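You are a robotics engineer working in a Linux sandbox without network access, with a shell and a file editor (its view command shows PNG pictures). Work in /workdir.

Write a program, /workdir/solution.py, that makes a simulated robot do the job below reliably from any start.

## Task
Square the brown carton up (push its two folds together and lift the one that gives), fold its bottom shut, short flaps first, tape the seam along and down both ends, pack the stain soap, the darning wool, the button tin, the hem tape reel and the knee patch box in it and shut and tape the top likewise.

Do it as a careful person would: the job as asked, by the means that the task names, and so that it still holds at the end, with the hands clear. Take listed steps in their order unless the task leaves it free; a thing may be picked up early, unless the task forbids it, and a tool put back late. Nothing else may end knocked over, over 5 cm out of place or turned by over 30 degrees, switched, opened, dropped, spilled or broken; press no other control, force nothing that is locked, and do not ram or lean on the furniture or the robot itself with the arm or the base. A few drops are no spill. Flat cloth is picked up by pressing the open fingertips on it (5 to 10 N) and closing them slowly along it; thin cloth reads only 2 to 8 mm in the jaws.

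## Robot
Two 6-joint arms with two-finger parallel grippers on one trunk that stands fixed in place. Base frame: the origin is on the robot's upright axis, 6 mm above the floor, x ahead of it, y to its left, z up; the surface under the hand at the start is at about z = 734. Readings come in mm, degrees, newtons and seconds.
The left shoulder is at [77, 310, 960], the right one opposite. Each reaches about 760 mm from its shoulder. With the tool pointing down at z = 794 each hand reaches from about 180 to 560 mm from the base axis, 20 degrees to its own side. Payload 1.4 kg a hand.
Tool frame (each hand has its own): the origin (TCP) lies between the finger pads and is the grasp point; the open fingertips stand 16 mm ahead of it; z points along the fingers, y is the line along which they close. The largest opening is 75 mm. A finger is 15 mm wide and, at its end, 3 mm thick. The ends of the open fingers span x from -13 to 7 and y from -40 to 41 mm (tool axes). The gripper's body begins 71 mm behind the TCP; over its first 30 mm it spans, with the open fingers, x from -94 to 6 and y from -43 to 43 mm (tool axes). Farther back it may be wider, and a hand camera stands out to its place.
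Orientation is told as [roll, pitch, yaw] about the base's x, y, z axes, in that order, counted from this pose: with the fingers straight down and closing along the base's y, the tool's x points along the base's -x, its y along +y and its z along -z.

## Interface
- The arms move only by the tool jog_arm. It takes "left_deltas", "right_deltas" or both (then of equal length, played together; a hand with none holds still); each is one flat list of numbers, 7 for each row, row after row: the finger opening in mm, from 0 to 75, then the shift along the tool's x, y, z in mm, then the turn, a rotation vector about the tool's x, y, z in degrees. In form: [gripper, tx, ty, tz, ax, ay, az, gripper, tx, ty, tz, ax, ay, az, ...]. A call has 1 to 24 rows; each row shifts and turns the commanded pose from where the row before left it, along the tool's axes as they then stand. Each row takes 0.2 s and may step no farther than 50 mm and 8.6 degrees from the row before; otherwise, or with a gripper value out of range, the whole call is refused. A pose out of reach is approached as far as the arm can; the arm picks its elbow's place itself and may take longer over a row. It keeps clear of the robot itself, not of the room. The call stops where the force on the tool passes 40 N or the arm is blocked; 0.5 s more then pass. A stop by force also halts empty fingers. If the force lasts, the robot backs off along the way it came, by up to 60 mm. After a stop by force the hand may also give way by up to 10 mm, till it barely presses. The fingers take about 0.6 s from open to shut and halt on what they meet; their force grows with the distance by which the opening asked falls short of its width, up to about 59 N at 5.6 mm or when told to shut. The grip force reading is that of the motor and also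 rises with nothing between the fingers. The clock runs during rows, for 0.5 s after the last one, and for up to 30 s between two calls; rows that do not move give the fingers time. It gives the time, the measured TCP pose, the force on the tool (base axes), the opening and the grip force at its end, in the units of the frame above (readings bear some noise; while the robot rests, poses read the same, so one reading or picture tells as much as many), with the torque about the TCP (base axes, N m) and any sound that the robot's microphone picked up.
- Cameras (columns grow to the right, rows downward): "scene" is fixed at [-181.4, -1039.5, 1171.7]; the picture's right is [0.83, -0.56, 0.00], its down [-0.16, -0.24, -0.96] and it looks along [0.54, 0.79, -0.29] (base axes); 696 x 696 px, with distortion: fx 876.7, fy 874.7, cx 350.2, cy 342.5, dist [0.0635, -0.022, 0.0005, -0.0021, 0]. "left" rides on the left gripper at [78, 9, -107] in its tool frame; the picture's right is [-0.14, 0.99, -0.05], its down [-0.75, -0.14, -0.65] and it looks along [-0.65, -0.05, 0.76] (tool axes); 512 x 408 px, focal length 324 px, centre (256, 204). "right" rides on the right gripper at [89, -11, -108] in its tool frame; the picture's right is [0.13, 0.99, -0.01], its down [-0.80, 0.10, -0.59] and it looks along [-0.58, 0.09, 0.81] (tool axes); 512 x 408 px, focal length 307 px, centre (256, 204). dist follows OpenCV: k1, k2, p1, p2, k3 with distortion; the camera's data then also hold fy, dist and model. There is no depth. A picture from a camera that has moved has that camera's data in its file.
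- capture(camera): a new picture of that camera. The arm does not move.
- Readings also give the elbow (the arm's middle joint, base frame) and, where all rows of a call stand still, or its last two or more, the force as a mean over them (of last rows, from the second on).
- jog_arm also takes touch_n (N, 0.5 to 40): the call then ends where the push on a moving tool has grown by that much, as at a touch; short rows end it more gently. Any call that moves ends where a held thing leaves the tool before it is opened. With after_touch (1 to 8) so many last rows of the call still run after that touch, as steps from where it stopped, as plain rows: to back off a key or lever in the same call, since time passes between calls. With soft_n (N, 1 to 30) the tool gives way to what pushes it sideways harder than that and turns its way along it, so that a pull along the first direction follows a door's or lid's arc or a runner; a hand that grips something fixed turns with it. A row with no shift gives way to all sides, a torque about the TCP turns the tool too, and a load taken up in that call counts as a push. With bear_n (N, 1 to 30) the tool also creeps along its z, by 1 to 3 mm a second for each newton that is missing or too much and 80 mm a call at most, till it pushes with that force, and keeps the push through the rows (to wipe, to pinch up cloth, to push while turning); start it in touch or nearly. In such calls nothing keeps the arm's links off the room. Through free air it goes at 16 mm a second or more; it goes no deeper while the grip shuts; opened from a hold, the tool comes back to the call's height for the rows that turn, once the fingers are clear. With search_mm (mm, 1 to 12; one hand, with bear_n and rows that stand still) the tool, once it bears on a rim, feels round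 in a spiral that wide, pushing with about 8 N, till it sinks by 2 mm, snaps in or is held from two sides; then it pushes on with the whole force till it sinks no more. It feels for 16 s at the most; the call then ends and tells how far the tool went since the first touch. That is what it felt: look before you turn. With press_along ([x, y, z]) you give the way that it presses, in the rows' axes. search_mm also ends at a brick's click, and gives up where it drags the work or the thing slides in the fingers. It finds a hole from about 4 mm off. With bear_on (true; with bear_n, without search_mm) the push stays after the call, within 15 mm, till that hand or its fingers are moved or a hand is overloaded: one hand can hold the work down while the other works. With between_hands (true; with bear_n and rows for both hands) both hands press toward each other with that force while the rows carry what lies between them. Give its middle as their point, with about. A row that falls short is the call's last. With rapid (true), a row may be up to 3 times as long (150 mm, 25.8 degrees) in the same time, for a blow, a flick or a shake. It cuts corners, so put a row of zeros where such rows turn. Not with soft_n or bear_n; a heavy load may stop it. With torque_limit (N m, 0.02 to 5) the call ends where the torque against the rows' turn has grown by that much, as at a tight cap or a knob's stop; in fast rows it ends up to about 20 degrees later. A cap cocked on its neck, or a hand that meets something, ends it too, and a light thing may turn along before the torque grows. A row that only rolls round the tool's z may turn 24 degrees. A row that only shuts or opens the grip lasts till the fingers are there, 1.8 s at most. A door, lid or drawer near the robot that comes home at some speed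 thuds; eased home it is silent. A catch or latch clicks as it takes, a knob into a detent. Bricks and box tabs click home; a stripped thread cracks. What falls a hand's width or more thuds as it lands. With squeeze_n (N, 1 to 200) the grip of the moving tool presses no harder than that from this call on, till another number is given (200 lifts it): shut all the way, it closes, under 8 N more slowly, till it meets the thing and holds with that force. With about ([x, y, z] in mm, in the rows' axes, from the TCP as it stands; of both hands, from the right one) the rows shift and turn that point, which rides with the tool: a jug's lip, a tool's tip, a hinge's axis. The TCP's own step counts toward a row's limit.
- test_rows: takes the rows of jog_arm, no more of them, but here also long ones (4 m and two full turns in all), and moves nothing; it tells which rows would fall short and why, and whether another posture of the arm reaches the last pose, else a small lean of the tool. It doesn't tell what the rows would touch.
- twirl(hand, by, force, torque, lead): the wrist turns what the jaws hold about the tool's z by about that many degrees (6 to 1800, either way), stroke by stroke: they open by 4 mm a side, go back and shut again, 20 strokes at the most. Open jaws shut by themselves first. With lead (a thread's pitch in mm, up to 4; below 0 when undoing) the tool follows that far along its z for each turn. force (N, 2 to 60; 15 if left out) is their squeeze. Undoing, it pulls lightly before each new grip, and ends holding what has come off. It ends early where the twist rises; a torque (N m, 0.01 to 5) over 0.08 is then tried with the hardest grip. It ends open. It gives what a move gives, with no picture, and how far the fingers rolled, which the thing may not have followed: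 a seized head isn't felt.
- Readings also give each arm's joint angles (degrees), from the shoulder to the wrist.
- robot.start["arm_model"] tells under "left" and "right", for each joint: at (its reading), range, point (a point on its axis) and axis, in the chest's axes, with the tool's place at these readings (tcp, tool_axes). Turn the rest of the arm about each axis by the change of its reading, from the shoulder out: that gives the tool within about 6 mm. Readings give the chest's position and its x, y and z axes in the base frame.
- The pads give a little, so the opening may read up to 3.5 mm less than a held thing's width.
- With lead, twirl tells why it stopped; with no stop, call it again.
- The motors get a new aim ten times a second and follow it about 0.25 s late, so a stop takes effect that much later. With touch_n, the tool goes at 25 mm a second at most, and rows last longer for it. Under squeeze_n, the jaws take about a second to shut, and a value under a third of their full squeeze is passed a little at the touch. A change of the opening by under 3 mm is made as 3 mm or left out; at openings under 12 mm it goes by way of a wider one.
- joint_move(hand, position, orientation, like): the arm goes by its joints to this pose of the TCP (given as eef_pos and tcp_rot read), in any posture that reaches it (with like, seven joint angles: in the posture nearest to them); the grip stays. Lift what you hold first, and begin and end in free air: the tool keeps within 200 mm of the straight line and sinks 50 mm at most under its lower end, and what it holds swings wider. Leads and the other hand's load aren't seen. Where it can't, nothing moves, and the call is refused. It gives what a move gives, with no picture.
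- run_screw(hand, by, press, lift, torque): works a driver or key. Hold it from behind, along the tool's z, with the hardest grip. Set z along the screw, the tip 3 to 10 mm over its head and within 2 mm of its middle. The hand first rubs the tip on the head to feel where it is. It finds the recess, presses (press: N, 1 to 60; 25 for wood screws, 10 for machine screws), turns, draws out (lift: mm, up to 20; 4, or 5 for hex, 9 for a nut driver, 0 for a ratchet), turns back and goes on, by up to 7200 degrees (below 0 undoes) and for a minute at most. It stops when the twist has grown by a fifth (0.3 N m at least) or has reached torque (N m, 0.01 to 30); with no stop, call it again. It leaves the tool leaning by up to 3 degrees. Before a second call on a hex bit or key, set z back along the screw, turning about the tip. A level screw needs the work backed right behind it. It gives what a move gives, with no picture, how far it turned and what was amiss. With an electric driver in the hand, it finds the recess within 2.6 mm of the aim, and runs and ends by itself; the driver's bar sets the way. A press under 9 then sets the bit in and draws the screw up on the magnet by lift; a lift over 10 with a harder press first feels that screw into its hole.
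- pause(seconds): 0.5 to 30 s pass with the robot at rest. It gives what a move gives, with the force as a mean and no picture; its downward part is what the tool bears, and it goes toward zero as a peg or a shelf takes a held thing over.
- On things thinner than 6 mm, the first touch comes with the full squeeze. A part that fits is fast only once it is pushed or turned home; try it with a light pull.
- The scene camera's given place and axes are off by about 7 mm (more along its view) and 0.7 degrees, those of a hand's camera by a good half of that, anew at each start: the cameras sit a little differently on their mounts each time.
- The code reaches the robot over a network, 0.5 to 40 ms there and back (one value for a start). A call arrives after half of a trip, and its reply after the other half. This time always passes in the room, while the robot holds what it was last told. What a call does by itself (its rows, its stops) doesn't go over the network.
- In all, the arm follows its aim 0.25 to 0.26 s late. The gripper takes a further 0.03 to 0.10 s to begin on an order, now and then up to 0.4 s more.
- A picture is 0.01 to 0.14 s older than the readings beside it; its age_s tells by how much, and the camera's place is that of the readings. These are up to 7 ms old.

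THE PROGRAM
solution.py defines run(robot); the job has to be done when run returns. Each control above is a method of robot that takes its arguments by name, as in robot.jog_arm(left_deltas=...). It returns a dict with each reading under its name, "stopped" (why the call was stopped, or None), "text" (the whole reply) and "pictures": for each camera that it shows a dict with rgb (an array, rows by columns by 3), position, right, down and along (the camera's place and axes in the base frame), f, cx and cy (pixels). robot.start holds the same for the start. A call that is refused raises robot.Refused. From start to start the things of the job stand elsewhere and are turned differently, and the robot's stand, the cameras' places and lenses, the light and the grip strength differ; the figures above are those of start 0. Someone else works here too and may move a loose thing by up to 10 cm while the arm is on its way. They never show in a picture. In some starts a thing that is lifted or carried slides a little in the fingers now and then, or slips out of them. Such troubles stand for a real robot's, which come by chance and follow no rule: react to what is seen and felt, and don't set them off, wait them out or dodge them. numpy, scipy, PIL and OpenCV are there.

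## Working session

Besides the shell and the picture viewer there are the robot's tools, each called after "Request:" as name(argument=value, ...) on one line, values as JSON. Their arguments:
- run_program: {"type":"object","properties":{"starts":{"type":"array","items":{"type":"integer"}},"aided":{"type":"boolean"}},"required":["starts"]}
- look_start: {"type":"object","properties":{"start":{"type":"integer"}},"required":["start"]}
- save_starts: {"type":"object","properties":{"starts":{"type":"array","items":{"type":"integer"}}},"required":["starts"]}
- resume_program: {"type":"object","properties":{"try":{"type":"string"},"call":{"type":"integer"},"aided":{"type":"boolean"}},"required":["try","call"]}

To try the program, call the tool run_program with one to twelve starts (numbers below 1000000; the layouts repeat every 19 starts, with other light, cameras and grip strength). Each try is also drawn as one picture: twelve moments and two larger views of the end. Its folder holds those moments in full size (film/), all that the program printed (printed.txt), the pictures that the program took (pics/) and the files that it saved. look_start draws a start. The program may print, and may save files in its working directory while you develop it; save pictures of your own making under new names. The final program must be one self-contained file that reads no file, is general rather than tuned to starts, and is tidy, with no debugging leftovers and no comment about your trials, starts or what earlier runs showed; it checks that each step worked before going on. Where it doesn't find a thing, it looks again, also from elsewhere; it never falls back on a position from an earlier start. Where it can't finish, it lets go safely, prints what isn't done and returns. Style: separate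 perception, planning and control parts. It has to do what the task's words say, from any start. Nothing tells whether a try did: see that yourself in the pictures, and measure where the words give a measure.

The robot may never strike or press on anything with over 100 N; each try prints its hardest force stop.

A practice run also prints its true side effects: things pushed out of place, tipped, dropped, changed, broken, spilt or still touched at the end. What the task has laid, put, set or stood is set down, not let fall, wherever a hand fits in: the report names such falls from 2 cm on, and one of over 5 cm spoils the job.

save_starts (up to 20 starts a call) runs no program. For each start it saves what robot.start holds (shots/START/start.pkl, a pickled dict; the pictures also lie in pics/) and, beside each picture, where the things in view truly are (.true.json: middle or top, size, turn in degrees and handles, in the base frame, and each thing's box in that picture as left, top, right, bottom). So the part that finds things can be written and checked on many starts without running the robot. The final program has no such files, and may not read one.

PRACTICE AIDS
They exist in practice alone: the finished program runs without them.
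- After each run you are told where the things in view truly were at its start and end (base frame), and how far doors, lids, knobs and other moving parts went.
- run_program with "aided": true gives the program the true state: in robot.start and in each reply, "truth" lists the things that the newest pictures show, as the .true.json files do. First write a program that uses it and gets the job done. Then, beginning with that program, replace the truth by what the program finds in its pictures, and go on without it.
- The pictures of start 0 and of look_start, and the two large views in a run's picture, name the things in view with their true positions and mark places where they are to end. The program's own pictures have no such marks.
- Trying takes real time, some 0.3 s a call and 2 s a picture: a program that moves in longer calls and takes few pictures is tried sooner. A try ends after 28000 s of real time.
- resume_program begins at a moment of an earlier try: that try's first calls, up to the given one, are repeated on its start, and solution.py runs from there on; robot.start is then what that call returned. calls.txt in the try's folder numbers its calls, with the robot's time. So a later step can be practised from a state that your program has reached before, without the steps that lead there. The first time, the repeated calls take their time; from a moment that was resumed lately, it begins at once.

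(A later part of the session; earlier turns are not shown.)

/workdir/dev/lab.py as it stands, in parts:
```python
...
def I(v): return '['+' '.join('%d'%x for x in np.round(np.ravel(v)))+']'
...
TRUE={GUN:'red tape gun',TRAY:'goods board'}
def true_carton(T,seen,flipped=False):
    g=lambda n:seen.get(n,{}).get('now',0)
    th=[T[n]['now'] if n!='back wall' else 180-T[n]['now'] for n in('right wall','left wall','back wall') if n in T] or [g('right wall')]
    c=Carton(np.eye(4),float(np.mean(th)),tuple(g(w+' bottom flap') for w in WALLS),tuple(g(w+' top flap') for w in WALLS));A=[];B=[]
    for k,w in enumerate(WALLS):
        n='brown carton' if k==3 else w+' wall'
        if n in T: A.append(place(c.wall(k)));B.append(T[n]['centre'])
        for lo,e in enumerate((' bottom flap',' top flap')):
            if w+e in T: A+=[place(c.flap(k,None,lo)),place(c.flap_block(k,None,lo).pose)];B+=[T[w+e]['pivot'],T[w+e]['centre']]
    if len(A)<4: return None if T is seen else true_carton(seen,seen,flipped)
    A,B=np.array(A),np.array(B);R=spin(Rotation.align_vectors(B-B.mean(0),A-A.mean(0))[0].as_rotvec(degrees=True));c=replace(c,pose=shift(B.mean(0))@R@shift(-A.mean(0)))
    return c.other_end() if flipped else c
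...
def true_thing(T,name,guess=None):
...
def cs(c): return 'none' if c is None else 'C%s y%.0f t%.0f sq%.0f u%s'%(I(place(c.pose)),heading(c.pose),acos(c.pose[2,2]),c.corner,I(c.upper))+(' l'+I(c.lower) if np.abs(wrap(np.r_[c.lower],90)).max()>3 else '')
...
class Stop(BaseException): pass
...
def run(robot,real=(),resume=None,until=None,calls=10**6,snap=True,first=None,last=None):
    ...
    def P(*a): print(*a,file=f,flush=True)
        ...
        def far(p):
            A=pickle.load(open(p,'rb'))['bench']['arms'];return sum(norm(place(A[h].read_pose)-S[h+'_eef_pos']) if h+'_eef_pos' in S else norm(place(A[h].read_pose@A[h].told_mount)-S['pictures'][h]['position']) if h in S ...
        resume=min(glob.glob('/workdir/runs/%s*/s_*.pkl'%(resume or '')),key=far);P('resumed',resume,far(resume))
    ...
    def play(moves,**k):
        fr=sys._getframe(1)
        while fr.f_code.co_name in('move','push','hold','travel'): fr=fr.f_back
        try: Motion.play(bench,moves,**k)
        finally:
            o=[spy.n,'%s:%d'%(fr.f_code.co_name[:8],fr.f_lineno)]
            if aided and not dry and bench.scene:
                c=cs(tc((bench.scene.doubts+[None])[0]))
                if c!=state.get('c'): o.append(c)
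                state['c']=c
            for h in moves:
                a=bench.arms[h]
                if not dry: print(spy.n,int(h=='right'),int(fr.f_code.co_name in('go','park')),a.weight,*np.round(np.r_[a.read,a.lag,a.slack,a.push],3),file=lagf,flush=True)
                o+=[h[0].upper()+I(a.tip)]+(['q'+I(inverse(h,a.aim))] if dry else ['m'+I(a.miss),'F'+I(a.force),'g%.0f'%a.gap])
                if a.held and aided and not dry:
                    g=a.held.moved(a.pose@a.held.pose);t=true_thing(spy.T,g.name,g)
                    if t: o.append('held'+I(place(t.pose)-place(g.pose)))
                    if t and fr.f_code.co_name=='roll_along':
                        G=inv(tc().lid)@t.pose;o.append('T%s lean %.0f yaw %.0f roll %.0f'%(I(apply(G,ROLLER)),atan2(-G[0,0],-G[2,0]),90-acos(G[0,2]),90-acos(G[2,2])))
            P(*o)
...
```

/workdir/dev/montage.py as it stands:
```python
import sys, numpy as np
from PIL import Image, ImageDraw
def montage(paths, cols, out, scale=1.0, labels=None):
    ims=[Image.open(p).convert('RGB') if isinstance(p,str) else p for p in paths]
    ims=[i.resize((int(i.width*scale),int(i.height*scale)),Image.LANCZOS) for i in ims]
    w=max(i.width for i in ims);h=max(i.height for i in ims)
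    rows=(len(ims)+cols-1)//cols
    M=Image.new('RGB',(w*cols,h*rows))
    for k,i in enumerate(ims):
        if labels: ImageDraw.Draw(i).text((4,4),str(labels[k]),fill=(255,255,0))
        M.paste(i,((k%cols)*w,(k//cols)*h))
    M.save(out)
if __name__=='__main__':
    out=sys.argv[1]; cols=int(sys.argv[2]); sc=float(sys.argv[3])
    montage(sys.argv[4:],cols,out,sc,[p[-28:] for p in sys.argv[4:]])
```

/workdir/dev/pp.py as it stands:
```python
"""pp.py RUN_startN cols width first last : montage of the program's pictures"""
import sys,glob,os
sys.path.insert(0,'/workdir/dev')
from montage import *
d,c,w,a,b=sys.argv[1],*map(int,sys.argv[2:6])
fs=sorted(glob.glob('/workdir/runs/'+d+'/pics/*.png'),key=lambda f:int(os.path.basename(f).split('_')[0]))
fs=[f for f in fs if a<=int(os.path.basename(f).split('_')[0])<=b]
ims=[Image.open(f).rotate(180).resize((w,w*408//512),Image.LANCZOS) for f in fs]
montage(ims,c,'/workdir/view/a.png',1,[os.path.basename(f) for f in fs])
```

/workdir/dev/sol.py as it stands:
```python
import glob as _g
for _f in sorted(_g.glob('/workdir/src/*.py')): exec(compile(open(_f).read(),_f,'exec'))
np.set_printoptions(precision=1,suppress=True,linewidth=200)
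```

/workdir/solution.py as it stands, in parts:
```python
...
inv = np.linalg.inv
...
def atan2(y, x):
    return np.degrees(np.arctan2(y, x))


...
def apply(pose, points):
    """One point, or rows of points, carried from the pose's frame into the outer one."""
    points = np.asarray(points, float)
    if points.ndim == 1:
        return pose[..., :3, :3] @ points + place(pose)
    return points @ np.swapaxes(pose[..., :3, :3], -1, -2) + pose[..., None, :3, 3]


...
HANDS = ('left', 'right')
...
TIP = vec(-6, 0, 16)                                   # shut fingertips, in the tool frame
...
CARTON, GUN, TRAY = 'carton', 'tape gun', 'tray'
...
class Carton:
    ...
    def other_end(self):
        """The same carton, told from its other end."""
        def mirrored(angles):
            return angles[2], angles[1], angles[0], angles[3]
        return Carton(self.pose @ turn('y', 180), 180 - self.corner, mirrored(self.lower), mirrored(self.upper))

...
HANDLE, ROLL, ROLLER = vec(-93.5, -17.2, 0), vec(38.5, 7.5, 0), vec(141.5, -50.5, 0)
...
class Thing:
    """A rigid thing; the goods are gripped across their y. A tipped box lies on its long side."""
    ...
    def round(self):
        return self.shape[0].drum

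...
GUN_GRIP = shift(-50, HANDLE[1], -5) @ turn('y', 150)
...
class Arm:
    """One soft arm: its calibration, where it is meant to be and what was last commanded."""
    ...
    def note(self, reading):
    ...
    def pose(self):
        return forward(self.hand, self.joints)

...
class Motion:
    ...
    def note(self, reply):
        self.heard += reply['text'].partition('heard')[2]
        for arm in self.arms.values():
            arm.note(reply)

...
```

View /workdir/view/a.png

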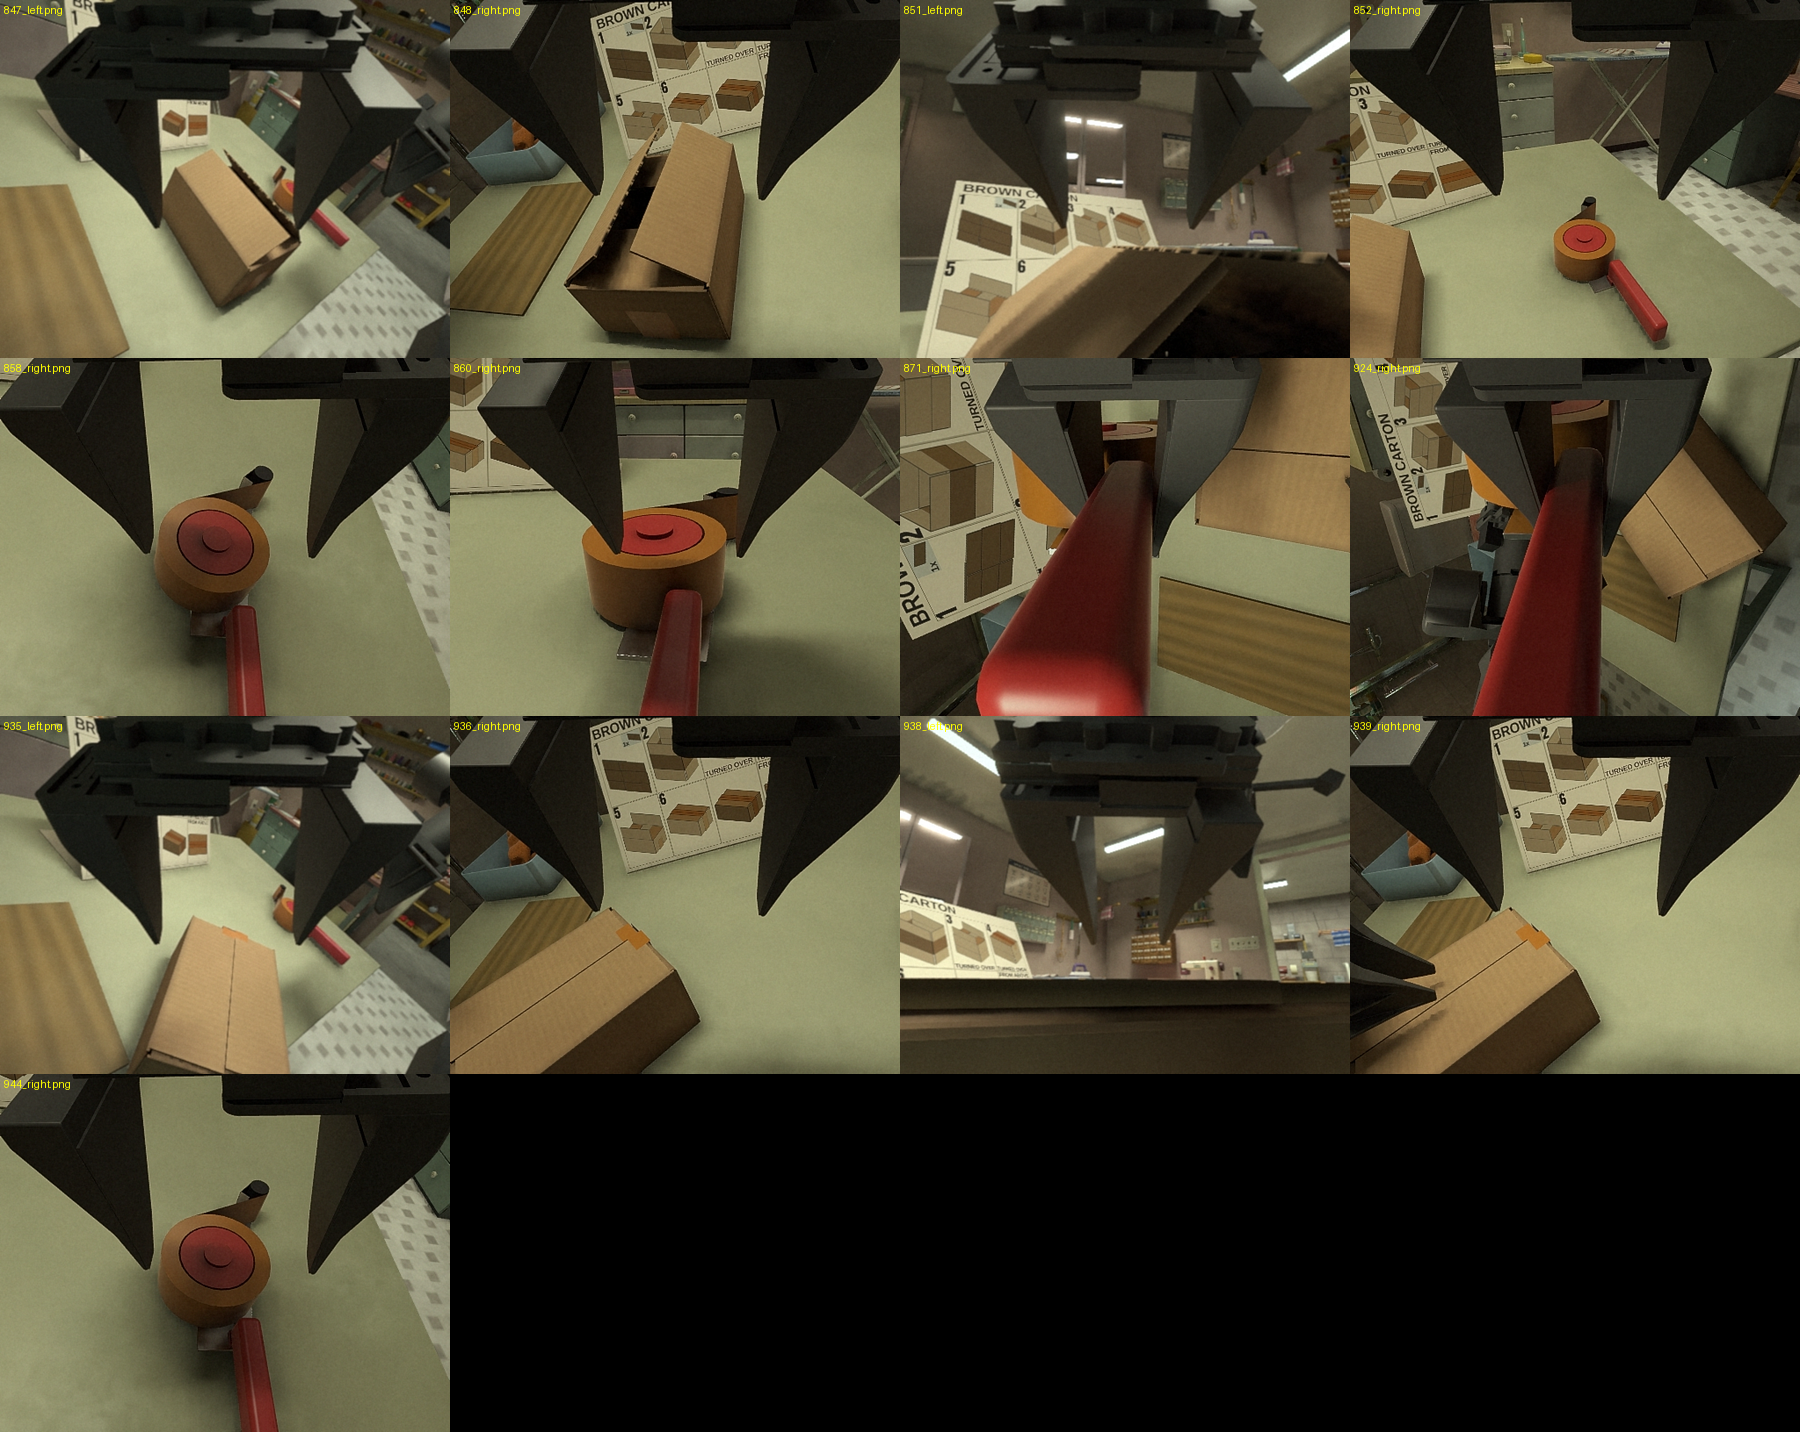

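```bash
cd /workdir && cat > dev/peek3.py <<'E'
from lab import *
def run(robot):
    S=robot.start;print(S['text']);T={t['name'].replace('brown carton ',''):t for t in S.get('truth',[])}
    for cam in ('scene','left','right'):
        r=robot.capture(camera=cam);T.update({t['name'].replace('brown carton ',''):t for t in r['truth']})
    c=true_carton(T,T);c=c if c.pose[2,2]>0 else c.other_end();print(cs(c))
    for h in HANDS:
        a=Arm.__new__(Arm);a.hand=h;a.note(r if h+'_eef_pos' in r else S);print(h,'tip in lid',I(apply(inv(c.lid)@a.read_pose,TIP)))
    if GUN in T or TRUE[GUN] in T:
        g=true_thing(T,GUN,Thing(GUN,a.read_pose@inv(GUN_GRIP)));P=inv(c.lid)@g.pose
        print('roller',I(apply(P,ROLLER)),'lean %.0f'%atan2(-P[0,0],-P[2,0]),'axle',np.round(P[:3,2],2))
E
printf "import sys; sys.path.insert(0,'/workdir/dev')\nfrom peek3 import run\n" > solution.py
```

```text
(no output)
```

Request:
resume_program(try="116_start235", call=501, aided=true)

```text
start 235: the program ran to its end; ended at 1041 s after 3 calls; force stops 0; side effects: parcel wool is still touched; picture: runs/117_start235/film.png
truly, at the start (base frame, mm): stain soap middle [374.0, 167.0, 758.0], turned 13.0 degrees; brown carton inside top [452.0, -125.0, 816.0], turned -88.0 degrees; darning wool middle [472.0, 114.0, 764.0], turned 96.0 degrees; button tin middle [396.0, 86.0, 757.0], turned 166.0 degrees; hem tape reel middle [459.0, 180.0, 758.0], turned -138.0 degrees; knee patch box middle [573.0, 154.0, 755.0], turned 73.0 degrees; brown carton left bottom flap middle [411.0, -91.0, 746.0], turned to 0.0 degrees (shut 90.0, open 0.0); brown carton front bottom flap middle [408.0, -126.0, 740.0], turned to 0.0 degrees (shut 90.0, open 0.0); brown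 carton back bottom flap middle [413.0, -276.0, 749.0], turned to 0.0 degrees (shut 90.0, open 0.0); brown carton left wall middle [495.0, -88.0, 746.0], turned to 2.0 degrees (shut 90.0, open 0.0); brown carton right bottom flap middle [418.0, -311.0, 742.0], turned to -0.0 degrees (shut 90.0, open 0.0); brown carton back wall middle [502.0, -273.0, 749.0], turned to 178.0 degrees (shut 90.0, open 0.0); brown carton left top flap middle [580.0, -85.0, 746.0], turned to 0.0 degrees (shut 90.0, open 0.0); brown carton right wall middle [503.0, -308.0, 742.0], turned to 2.0 degrees (shut 90.0, open 0.0); brown carton front top flap middle [585.0, -120.0, 740.0], turned to 0.0 degrees (shut 90.0, open 0.0); goods board middle [474.0, 135.0, 741.0], turned -74.0 degrees
truly, at the end (base frame, mm): brown carton middle [506.0, -204.0, 790.0], turned -84.0 degrees; stain soap middle [464.0, -212.0, 757.0], turned 7.0 degrees; darning wool middle [374.0, -20.0, 761.0], turned 92.0 degrees; button tin middle [396.0, 86.0, 757.0], turned 166.0 degrees; hem tape reel middle [459.0, 180.0, 758.0], turned -138.0 degrees; knee patch box middle [573.0, 154.0, 755.0], turned 73.0 degrees; brown carton left wall middle [417.0, -104.0, 790.0], turned to 87.6 degrees (shut 90.0, open 0.0); brown carton left top flap middle [417.0, -104.0, 875.0], turned to 0.0 degrees (shut 90.0, open 0.0); goods board middle [474.0, 135.0, 741.0], turned -74.0 degrees; brown carton back wall middle [354.0, -226.0, 790.0], turned to 92.4 degrees (shut 90.0, open 0.0); brown carton back bottom flap middle [392.0, -222.0, 740.0], turned to 90.2 degrees (shut 90.0, open 0.0); brown carton back top flap middle [353.0, -226.0, 879.0], turned to -1.4 degrees (shut 90.0, open 0.0); brown carton front top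 flap middle [505.0, -204.0, 879.0], turned to 1.0 degrees (shut 90.0, open 0.0); brown carton right wall middle [442.0, -326.0, 790.0], turned to 87.6 degrees (shut 90.0, open 0.0); brown carton right top flap middle [442.0, -326.0, 875.0], turned to -0.0 degrees (shut 90.0, open 0.0)
truly, parts that move: brown carton left bottom flap turns from 90 (shut) to 0 (open) degrees: 0 at the start, -0.4 to 153 on the way, 89.9 at the end; brown carton front bottom flap turns from 90 (shut) to 0 (open) degrees: 0 at the start, -2.9 to 90.4 on the way, 90.3 at the end; brown carton back bottom flap turns from 90 (shut) to 0 (open) degrees: 0 at the start, -10.9 to 90.4 on the way, 90.2 at the end; brown carton left wall turns from 90 (shut) to 0 (open) degrees: 2 at the start, 2 to 135 on the way, 87.6 at the end; brown carton right bottom flap turns from 90 (shut) to 0 (open) degrees: -0 at the start, -0 to 151.5 on the way, 89.9 at the end; brown carton back wall turns from 90 (shut) to 0 (open) degrees: 178 at the start, 45 to 178 on the way, 92.4 at the end; brown carton left top flap turns from 90 (shut) to 0 (open) degrees: 0 at the start, 0 to 0 on the way, 0 at the end; brown carton right wall turns from 90 (shut) to 0 (open) degrees: 2 at the start, 2 to 135 on the way, 87.6 at the end
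time: 1041.2
left_eef_pos: [302.0, 320.9, 1082.2]
left_tcp_rot: [0.3, -30.6, 4.6]
left_wrist_force: [2.6, -2.1, 2.8]
left_mean force: [3.33, -1.28, 3.15]
left_moment: [0.05, -0.06, 0.09]
left_opening: 74.4
left_finger_force: 0.1
left_joint angles: [-4.7, -20.3, 0.0, 99.7, 70.0, 90.3, -0.1]
left_elbow: [-11.0, 294.0, 1208.0]
right_eef_pos: [367.5, -21.2, 782.4]
right_tcp_rot: [-1.0, 8.3, 0.1]
right_wrist_force: [-0.1, -1.4, 1.9]
right_mean force: [-1.44, -1.69, 1.47]
right_moment: [0.02, 0.05, -0.01]
right_opening: 49.8
right_finger_force: 18.1
right_joint angles: [36.9, 57.4, 0.0, 66.9, 63.0, 85.9, 36.4]
right_elbow: [254.0, -154.2, 1102.2]
right joints allow a turn about the tool's z of: [80.0, -160.0]
chest position: [-0.1, -0.1, 960.0]
chest axes: [[1.0, 0.0, 0.0], [0.0, 1.0, 0.0], [0.0, 0.0, 1.0]]
C[430 -215 790] y96 t0 sq92 u[0 -1 0 1]
left tip in lid [546 56 229]
right tip in lid [199 37 -77]
```

```bash
cd /workdir && python3 dev/pp.py 116_start235 3 512 519 549
```

```text
(no output)
```

View /workdir/view/a.png

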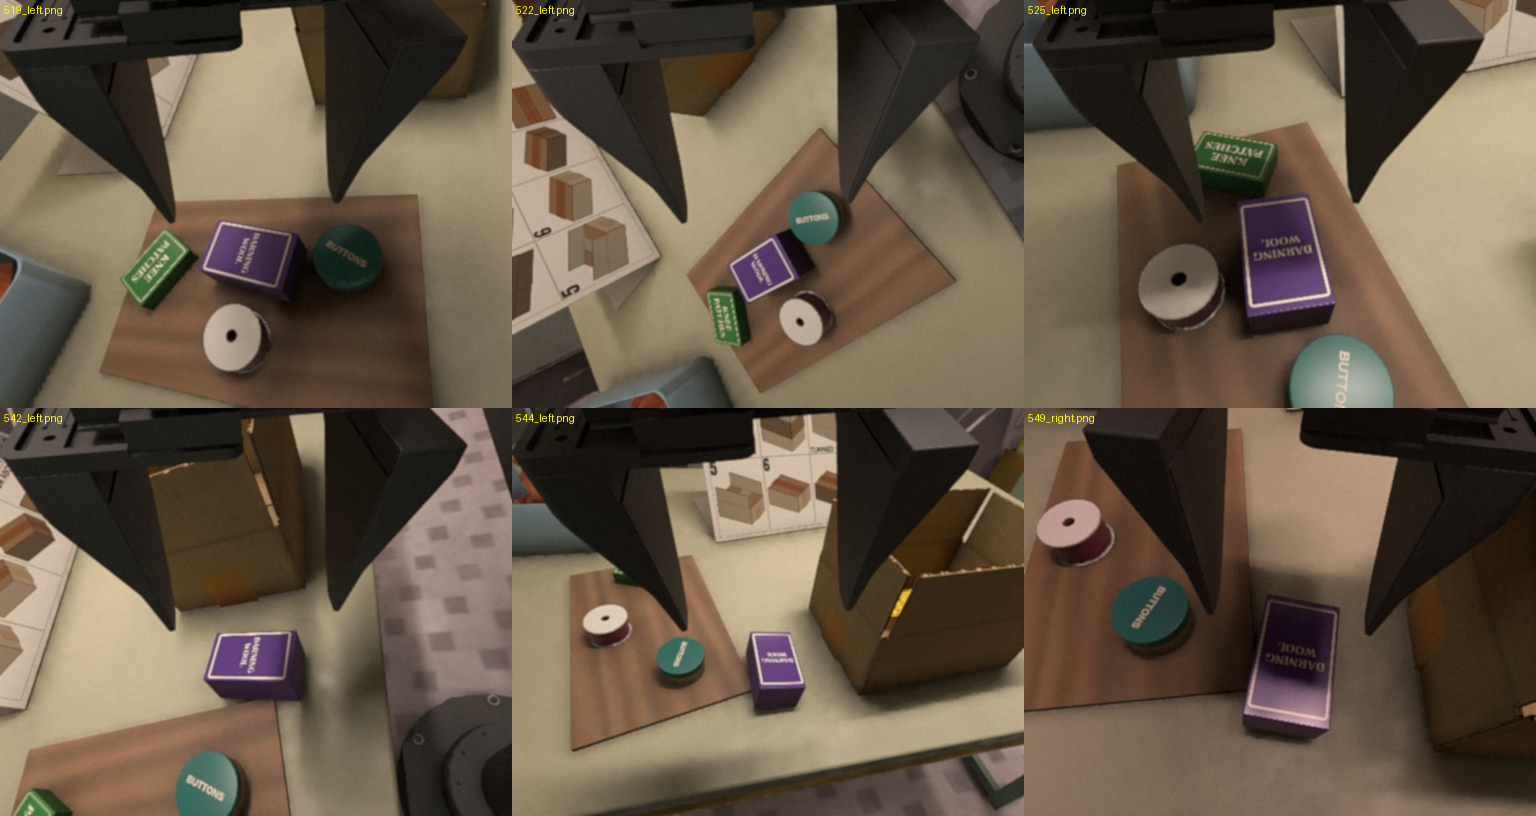

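Request:
resume_program(try="116_start241", call=832, aided=true)

```text
start 241: the program ran to its end; ended at 1696 s after 3 calls; force stops 0; side effects: parcel gun is still touched; parcel front top is still touched; picture: runs/118_start241/film.png
truly, at the start (base frame, mm): brown carton middle [501.0, -140.0, 734.0], turned -72.0 degrees; stain soap middle [518.0, 117.0, 752.0], turned 118.0 degrees; brown carton inside top [458.0, -154.0, 811.0], turned -72.0 degrees; darning wool middle [416.0, 173.0, 758.0], turned -49.0 degrees; button tin middle [398.0, 89.0, 752.0], turned 53.0 degrees; hem tape reel middle [505.0, 210.0, 752.0], turned -48.0 degrees; knee patch box middle [599.0, 148.0, 749.0], turned 113.0 degrees; brown carton left bottom flap middle [409.0, -132.0, 740.0], turned to 0.0 degrees (shut 90.0, open 0.0); brown carton front bottom flap middle [416.0, -167.0, 734.0], turned to 0.0 degrees (shut 90.0, open 0.0); brown carton left wall middle [490.0, -107.0, 740.0], turned to 2.0 degrees (shut 90.0, open 0.0); brown carton back bottom flap middle [462.0, -310.0, 743.0], turned to 0.0 degrees (shut 90.0, open 0.0); brown carton right bottom flap middle [476.0, -342.0, 737.0], turned to -0.0 degrees (shut 90.0, open 0.0); brown carton back wall middle [546.0, -283.0, 743.0], turned to 178.0 degrees (shut 90.0, open 0.0); brown carton right wall middle [557.0, -316.0, 737.0], turned to 2.0 degrees (shut 90.0, open 0.0); brown carton left top flap middle [571.0, -81.0, 740.0], turned to 0.0 degrees (shut 90.0, open 0.0); brown carton front top flap middle [585.0, -113.0, 734.0], turned to 0.0 degrees (shut 90.0, open 0.0)
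truly, at the end (base frame, mm): brown carton middle [415.0, -34.0, 785.0], turned -24.0 degrees; knee patch box middle [393.0, -72.0, 777.0], turned 155.0 degrees; brown carton right top flap middle [453.0, -137.0, 831.0], turned to 89.9 degrees (shut 90.0, open 0.0); red tape gun middle [498.0, -172.0, 940.0], turned 0.0 degrees; brown carton right wall middle [488.0, -151.0, 785.0], turned to 87.6 degrees (shut 90.0, open 0.0); brown carton front top flap middle [400.0, -69.0, 835.0], turned to 89.9 degrees (shut 90.0, open 0.0); brown carton back top flap middle [373.0, -141.0, 835.0], turned to 90.2 degrees (shut 90.0, open 0.0); brown carton back wall middle [358.0, -176.0, 785.0], turned to 92.4 degrees (shut 90.0, open 0.0); brown carton left top flap middle [320.0, -73.0, 831.0], turned to 89.9 degrees (shut 90.0, open 0.0); brown carton left wall middle [284.0, -59.0, 785.0], turned to 87.6 degrees (shut 90.0, open 0.0); goods board middle [512.0, 147.0, 735.0], turned -87.0 degrees; carton leaflet middle [878.0, -151.0, 865.0], turned -74.0 degrees
truly, parts that move: brown carton left bottom flap turns from 90 (shut) to 0 (open) degrees: 0 at the start, -1 to 152.9 on the way, 89.7 at the end; brown carton front bottom flap turns from 90 (shut) to 0 (open) degrees: 0 at the start, -2.2 to 90.4 on the way, 90 at the end; brown carton left wall turns from 90 (shut) to 0 (open) degrees: 2 at the start, 2 to 135 on the way, 87.6 at the end; brown carton back bottom flap turns from 90 (shut) to 0 (open) degrees: 0 at the start, -13.7 to 90.4 on the way, 90 at the end; brown carton right bottom flap turns from 90 (shut) to 0 (open) degrees: -0 at the start, -0 to 152.4 on the way, 89.7 at the end; brown carton back wall turns from 90 (shut) to 0 (open) degrees: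 178 at the start, 45 to 178 on the way, 92.4 at the end; brown carton right wall turns from 90 (shut) to 0 (open) degrees: 2 at the start, 2 to 135 on the way, 87.6 at the end; brown carton left top flap turns from 90 (shut) to 0 (open) degrees: 0 at the start, 0 to 151.1 on the way, 89.9 at the end
time: 1696.1
left_eef_pos: [505.4, -94.3, 844.9]
left_tcp_rot: [-1.7, -57.3, -51.8]
left_wrist_force: [2.5, -3.5, 16.8]
left_moment: [0.01, 0.23, 0.01]
left_opening: 0.7
left_finger_force: 0.1
left_joint angles: [38.5, 45.0, 0.0, 90.9, -12.3, 77.1, -7.3]
left_elbow: [222.1, 170.8, 1147.0]
right_eef_pos: [452.1, -167.7, 992.9]
right_tcp_rot: [43.8, 49.9, -54.3]
right_wrist_force: [2.9, -1.3, -1.6]
right_moment: [0.0, -0.1, -0.05]
right_opening: 21.8
right_finger_force: 57.4
right_joint angles: [-5.0, 20.8, 0.0, 106.4, 33.3, 29.6, 81.9]
right_elbow: [173.0, -310.1, 1207.1]
left joints allow a turn about the tool's z of: [110.0, -130.0]
chest position: [-0.2, -0.1, 959.9]
chest axes: [[1.0, 0.0, 0.0001], [0.0, 1.0, 0.0001], [-0.0001, -0.0001, 1.0]]
C[386 -105 785] y156 t0 sq92 u[90 90 90 90]
left tip in lid [-119 -51 4]
right tip in lid [-87 18 144]
roller [-144 9 -46] lean 23 axle [-0.4  0.9  0. ]
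```

Request:
resume_program(try="116_start241", call=827, aided=true)

```text
start 241: the program ran to its end; ended at 1687 s after 3 calls; force stops 0; side effects: parcel back top is still touched; parcel front top is still touched; parcel gun is still touched; picture: runs/119_start241/film.png
truly, at the start (base frame, mm): brown carton middle [501.0, -140.0, 734.0], turned -72.0 degrees; stain soap middle [518.0, 117.0, 752.0], turned 118.0 degrees; brown carton inside top [458.0, -154.0, 811.0], turned -72.0 degrees; darning wool middle [416.0, 173.0, 758.0], turned -49.0 degrees; button tin middle [398.0, 89.0, 752.0], turned 53.0 degrees; hem tape reel middle [505.0, 210.0, 752.0], turned -48.0 degrees; knee patch box middle [599.0, 148.0, 749.0], turned 113.0 degrees; brown carton left bottom flap middle [409.0, -132.0, 740.0], turned to 0.0 degrees (shut 90.0, open 0.0); brown carton front bottom flap middle [416.0, -167.0, 734.0], turned to 0.0 degrees (shut 90.0, open 0.0); brown carton left wall middle [490.0, -107.0, 740.0], turned to 2.0 degrees (shut 90.0, open 0.0); brown carton back bottom flap middle [462.0, -310.0, 743.0], turned to 0.0 degrees (shut 90.0, open 0.0); brown carton right bottom flap middle [476.0, -342.0, 737.0], turned to -0.0 degrees (shut 90.0, open 0.0); brown carton back wall middle [546.0, -283.0, 743.0], turned to 178.0 degrees (shut 90.0, open 0.0); brown carton right wall middle [557.0, -316.0, 737.0], turned to 2.0 degrees (shut 90.0, open 0.0); brown carton left top flap middle [571.0, -81.0, 740.0], turned to 0.0 degrees (shut 90.0, open 0.0); brown carton front top flap middle [585.0, -113.0, 734.0], turned to 0.0 degrees (shut 90.0, open 0.0)
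truly, at the end (base frame, mm): brown carton middle [453.0, -90.0, 785.0], turned 2.0 degrees; darning wool middle [452.0, -195.0, 758.0], turned -88.0 degrees; hem tape reel middle [454.0, -205.0, 792.0], turned -47.0 degrees; knee patch box middle [449.0, -134.0, 777.0], turned -179.0 degrees; brown carton front top flap middle [454.0, -128.0, 835.0], turned to 90.3 degrees (shut 90.0, open 0.0); brown carton back top flap middle [462.0, -205.0, 835.0], turned to 90.3 degrees (shut 90.0, open 0.0); brown carton right top flap middle [531.0, -166.0, 831.0], turned to 90.2 degrees (shut 90.0, open 0.0); red tape gun middle [533.0, -178.0, 961.0], turned -3.0 degrees; brown carton left top flap middle [384.0, -167.0, 831.0], turned to 90.1 degrees (shut 90.0, open 0.0); brown carton back wall middle [463.0, -243.0, 785.0], turned to 92.4 degrees (shut 90.0, open 0.0); brown carton right wall middle [570.0, -163.0, 785.0], turned to 87.6 degrees (shut 90.0, open 0.0); brown carton left wall middle [346.0, -170.0, 785.0], turned to 87.6 degrees (shut 90.0, open 0.0); goods board middle [512.0, 147.0, 735.0], turned -87.0 degrees; carton leaflet middle [878.0, -151.0, 865.0], turned -74.0 degrees
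truly, parts that move: brown carton left bottom flap turns from 90 (shut) to 0 (open) degrees: 0 at the start, -1 to 152.9 on the way, 89.7 at the end; brown carton front bottom flap turns from 90 (shut) to 0 (open) degrees: 0 at the start, -2.2 to 90.4 on the way, 90 at the end; brown carton left wall turns from 90 (shut) to 0 (open) degrees: 2 at the start, 2 to 135 on the way, 87.6 at the end; brown carton back bottom flap turns from 90 (shut) to 0 (open) degrees: 0 at the start, -13.7 to 90.4 on the way, 90 at the end; brown carton right bottom flap turns from 90 (shut) to 0 (open) degrees: -0 at the start, -0 to 152.4 on the way, 89.7 at the end; brown carton back wall turns from 90 (shut) to 0 (open) degrees: 178 at the start, 45 to 178 on the way, 92.4 at the end; brown carton right wall turns from 90 (shut) to 0 (open) degrees: 2 at the start, 2 to 135 on the way, 87.6 at the end; brown carton left top flap turns from 90 (shut) to 0 (open) degrees: 0 at the start, 0 to 151.1 on the way, 90.1 at the end
time: 1686.8
left_eef_pos: [450.6, -169.2, 852.3]
left_tcp_rot: [-9.4, -63.8, -4.2]
left_wrist_force: [-0.6, 1.4, 19.8]
left_moment: [0.08, -0.21, -0.01]
left_opening: 20.7
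left_finger_force: 0.1
left_joint angles: [58.5, 50.8, 0.0, 81.7, -8.7, 128.5, 27.3]
left_elbow: [177.1, 107.8, 1127.0]
right_eef_pos: [474.7, -172.2, 1002.0]
right_tcp_rot: [54.1, 39.4, -46.4]
right_wrist_force: [9.2, -1.9, 0.2]
right_moment: [-0.24, -0.96, -0.2]
right_opening: 22.2
right_finger_force: 58.0
right_joint angles: [-5.2, 20.8, 0.0, 104.5, 25.3, 31.3, 78.7]
right_elbow: [173.0, -310.1, 1207.1]
right joints allow a turn about the tool's z of: [30.0, -210.0]
chest position: [-0.2, 0.1, 959.9]
chest axes: [[1.0, 0.0, 0.0002], [0.0, 1.0, -0.0001], [-0.0002, 0.0001, 1.0]]
C[458 -167 785] y-178 t0 sq92 u[90 90 90 90]
left tip in lid [-9 7 14]
right tip in lid [-25 -3 154]
roller [-128 22 -16] lean 40 axle [0.  1.  0.1]
```

```bash
cd /workdir; cat dev/corner.py; python3 dev/corner.py '11[35]_*' | cut -c1-220; sed -n '/^def plan_slide/,/^def /p' src/55_plans.py
```

```text
# near corner: true roller path (along,up) from the lid's last rips to the wall
import sys,glob,re
for pat in sys.argv[1:]:
  for d in sorted(glob.glob('/workdir/runs/'+pat)):
    L=open(d+'/log.txt').read().split('\n');out=[];on=False
    for i,l in enumerate(L):
        m=re.search(r'T\[\s*(-?\d+)\s+(-?\d+)\s+(-?\d+)\]',l);h=''
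        if i and 'heard' in L[i-1]: h=''.join(w[0] for w in re.findall('rip|snap',L[i-1])).replace('s','S')
        if 'roll_alo' in l and m:
            a,s,z=map(int,m.groups())
            if abs(a)<40: on=True;out=[d.split('_start')[-1]]
            if on and a>80: out.append('%d,%d%s'%(a,z,h)+('(%d)'%s if abs(s)>9 else ''))
            if on and z<-36: print(*out);on=False
214 87,11 94,12r 98,12 108,11 109,12 130,3 140,-3 140,-12 126,-18 126,-23r 128,-34 126,-44r
214 89,11r 93,12 100,11r 107,11 112,12 132,5(-10) 140,-2 140,-16 127,-19 128,-23r 128,-34 126,-43r
216 87,11 92,12r 98,11 105,11 109,11 133,-4 144,-12 139,-21 126,-21 127,-26r 126,-33 126,-46r
216 89,11 95,12r 100,11 109,11 112,11 133,3 143,-6 142,-15 126,-19 126,-22r 126,-32 127,-46r
217 85,12 94,10r 100,12 105,12 106,12 136,-8 143,-13 143,-27 126,-26 126,-28r 126,-38
217 84,11r 96,11r 102,11(-10) 111,11(-11) 123,4(-12) 120,5 134,3 150,-9 149,-20 126,-17 126,-21 127,-33 126,-46
218 86,12 94,11r 98,12 106,11 106,11 134,-7 146,-12 138,-19 126,-20 125,-24r 127,-35 127,-45r
218 82,12r 92,11 98,12r 108,11 117,9(-11) 135,3 142,-4 135,-12 125,-19 127,-23r 127,-34 125,-42r
218 88,12r 96,11r 102,11 122,5(-12) 124,1(-11) 124,11 141,-3 139,-14 126,-15 127,-21r 127,-31 125,-45r
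219 85,12 89,12r 96,11 102,12 108,11 131,4(-11) 137,-1 144,-16 126,-20 126,-24 125,-36r 127,-44r
219 88,12r 93,12 103,10r 111,11 127,0(-10) 129,7 145,-5 143,-14 126,-16 126,-20r 125,-29 124,-40r
220 86,11 91,11r 97,12 104,12 107,12 132,0 140,-7 135,-12 126,-18 127,-23r 126,-31 125,-41r
220 89,11r 94,12 102,12 125,4(-13) 122,5(-11) 135,3 148,-4 148,-15 126,-14 126,-16r 126,-27r 125,-38
221 88,11 93,11r 105,12(-10) 107,13(-12) 128,4(-13) 137,-1 140,-14 126,-22 125,-24 126,-34r 124,-45r
221 89,10 94,11 101,11r 103,12 128,2 141,-6 137,-13 126,-24 126,-26r 127,-36 127,-47r
222 81,12r 86,12 95,11r 103,12(-10) 107,11 131,-1(-10) 144,-12 139,-21 125,-29 126,-32r 125,-40
222 81,12r 86,12 92,12 98,11r 106,12 135,2(-12) 140,-7 136,-17 126,-23 126,-26r 126,-36 126,-48r
223 81,11r 91,12 98,12r 108,11(-10) 113,12(-10) 122,4(-12) 136,-1 151,-17 148,-26 124,-19 126,-23r 126,-34 126,-45r
223 85,12r 99,12r 106,12 114,11(-11) 122,8(-10) 124,7 138,6 152,-6 157,-19 126,-12 126,-15 127,-27 125,-40
224 81,11r 90,11r 99,11 104,12 107,11 109,12 128,6 138,-2 136,-11 127,-19 126,-21r 126,-32 127,-43r
224 81,11r 96,11r 99,12 106,11 110,11 113,11 129,6 140,-3 138,-13 125,-14 126,-19r 125,-28 125,-39
225 89,11 93,12r 99,12 105,12 108,12(-13) 133,-1(-11) 144,-10 138,-18 126,-25 125,-30r 125,-41r
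225 86,11r(-12) 92,11(-13) 97,10r(-13) 104,11(-12) 108,10(-13) 133,0(-16) 139,-5(-12) 135,-14 126,-25 128,-29 126,-38
215 93,11r 100,11 103,12 112,12(-10) 120,5(-14) 130,7 142,-9 141,-21 127,-26(10) 126,-29r 126,-39
215 89,11 96,12r 103,11 113,11(-11) 122,4(-12) 130,6 141,-4 139,-14 125,-18 125,-21
215 85,11r 94,11 99,12r 109,11(-10) 112,12 128,2 141,-6 139,-17 126,-20 125,-25r 127,-36 126,-48r
217 81,12r 93,12r 101,11 107,13(-11) 111,13(-12) 115,11(-12) 136,-2 150,-11 146,-25 126,-28 126,-31r 125,-36 126,-51r
217 86,11r 96,11r 101,12 114,10 126,4 124,3 139,2 156,-8 160,-21 130,-15 125,-15 125,-17 126,-25r 126,-38
223 84,12 94,11r 101,11 107,11 109,12 130,3 141,-9 137,-13 127,-21 127,-25r 127,-35 126,-44r
223 89,11 96,11r 101,11 110,11 112,11 129,7 143,-4 139,-13 126,-19 125,-22r 126,-33 126,-44r
226 83,12 93,11r 100,11 106,12 110,11 131,2 141,-7 136,-14 126,-19 126,-26r 125,-34 126,-49r
227 86,11 93,11r 100,11 105,12 113,11(-10) 131,4 146,-11 139,-16 126,-17 126,-20r 126,-31 126,-42r
227 86,12r 93,12 100,12r 112,11 121,4(-11) 121,12 139,-2 137,-10 126,-16 126,-20r 126,-29 126,-40r
228 88,11 94,12r 98,12 110,12(-10) 112,12(-10) 132,4 142,-3 145,-16 126,-21 125,-25
228 85,11 92,11r 99,12 111,12 114,11 131,5 140,-1 139,-10 125,-19 126,-23
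228 84,12 93,11r 99,11 107,12 110,12 127,6 137,-3 136,-10 126,-18 126,-22r 127,-33 126,-43r
228 84,12r 93,12 99,11r 108,12 111,12 125,8 140,-2 136,-12 127,-18 127,-23r 127,-33 127,-44r
229 84,11 91,11r 98,11 105,12 110,11 128,7 139,-5 134,-9 125,-16 127,-21 125,-22 126,-31
229 85,11 92,12r 98,11 109,12 111,12 130,6 140,-1 134,-7 126,-16 126,-20r 125,-28 126,-40
229 87,11r 95,11 102,11r 110,11(-10) 115,10(-12) 133,2(-10) 143,-5 139,-14 124,-16 126,-22r 126,-32 125,-43r
230 86,12 94,12r 102,11 109,12 111,12 132,2 139,-4 136,-13 126,-24 125,-24 126,-25 126,-34 126,-34 126,-43r
230 87,12r 96,11r 101,12 111,12(-10) 118,9(-10) 125,9 140,-5 139,-14 126,-18 126,-22r 126,-33 127,-44r
231 81,12 89,11r 95,12 102,11 108,13 129,3 140,-7 141,-19 127,-22 126,-24r 126,-34 124,-44r
231 83,12r 87,13 94,12 99,12r 109,12(-10) 132,3(-12) 142,-5 142,-18 127,-22 126,-25r 126,-34 126,-47r
232 84,11 90,11 98,11r 108,12 111,11 132,4 141,-5 136,-12 127,-21 124,-24r 126,-34 126,-43r
232 86,11 95,11r 104,11 114,11 126,2(-11) 127,8 144,-3 146,-13 126,-12 125,-17 127,-19r 125,-28r 125,-36 125,-49r
233 86,11 94,11r 99,12 110,11 113,12(-11) 132,3(-11) 141,-5 139,-16 126,-21 125,-24r 126,-34 127,-45r
233 85,12r 97,11r 103,11 110,11 139,-10(-10) 121,6 134,9 154,-6 158,-18 126,-13 126,-17 126,-19r 127,-27 126,-44r
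234 87,11 94,11r 99,12 108,11 113,12(-13) 135,0 147,-14 140,-23 126,-28
234 87,11(-10) 93,11r 100,10 106,12(-10) 110,11(-13) 136,-4(-14) 144,-12(-10) 140,-20 126,-26
234 87,11 94,11r 100,12 109,12(-13) 117,9(-19) 130,0(-10) 139,-11 141,-24 125,-25 126,-29r 127,-37
234 84,12r 90,12 95,12r 103,11 107,10 131,1(-11) 138,-6 143,-22 127,-24 126,-28
234 87,11 93,12 101,11r 122,5(-11) 125,-2(-11) 131,1 142,-9 143,-18 126,-21 125,-23
234 86,12r 95,11r 102,12 112,12(-12) 123,3(-13) 133,5(-10) 147,-7(-11) 138,-16 127,-22 125,-24r 127,-33 127,-47r
def plan_slide(scene, x, y, yaw):
    """Way in, and way of the right hand that slides the standing carton by a long flap to a place and heading."""
    carton, start = scene.carton, place(scene.carton.pose)
    least = wrap(yaw - heading(carton.pose), 180)
    s = np.linspace(0, 1, 9)

    def option(k, by):
        space = room(scene, 'right', 40, BUT_TIPS).besides(carton.blocks([k]))
        course = shift(start + s[:, None] * (vec(x, y, start[2]) - start)) @ turn('z', by * s) @ shift(-start)

        def pinch(p, out=0):
            bent, free = (carton.flap(k, carton.upper[k] + bend) @ shift(p[..., 0], 0, 50 + out)
                          for bend in (p[..., 2], p[..., 2] * (1 - out / 35)))
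            at = shift(place(free) - place(bent)) @ bent
            return at @ turn('y', 180 + p[..., 1]) @ turn('z', 180 * (p[..., 3] > 0)) @ shift(-TIP)

        def score(p):
            on_the_way = joint_room(inverse('right', course[::2] @ pinch(p[:, None], 35 * s[::2]**4))).min(1) - 3
            cost = np.abs(p[:, :2]).sum(1) * .03 + .02 * p[:, 2]**2 + over(np.abs(p[:, 0]), 70) + abs(by) / 40
            return np.minimum(space.least(pinch(p), pinch(p, 35)), on_the_way) - cost

        p, best = best_of(score, (30, 25, 4, 1), rounds=5)
        return best, np.array([pinch(p, 35), pinch(p)]), course @ pinch(p), carton.moved(course[-1] @ carton.pose)

    turns = (least, least - 180 * np.sign(least)) if abs(least) > 60 else (least,)
    best, *plan = max((option(k, by) for k in LONG for by in turns), key=lambda found: found[0])
    if best < -10:
        raise Trouble('no posture was found to slide the carton')
    return plan


def side_flaps(carton):
```

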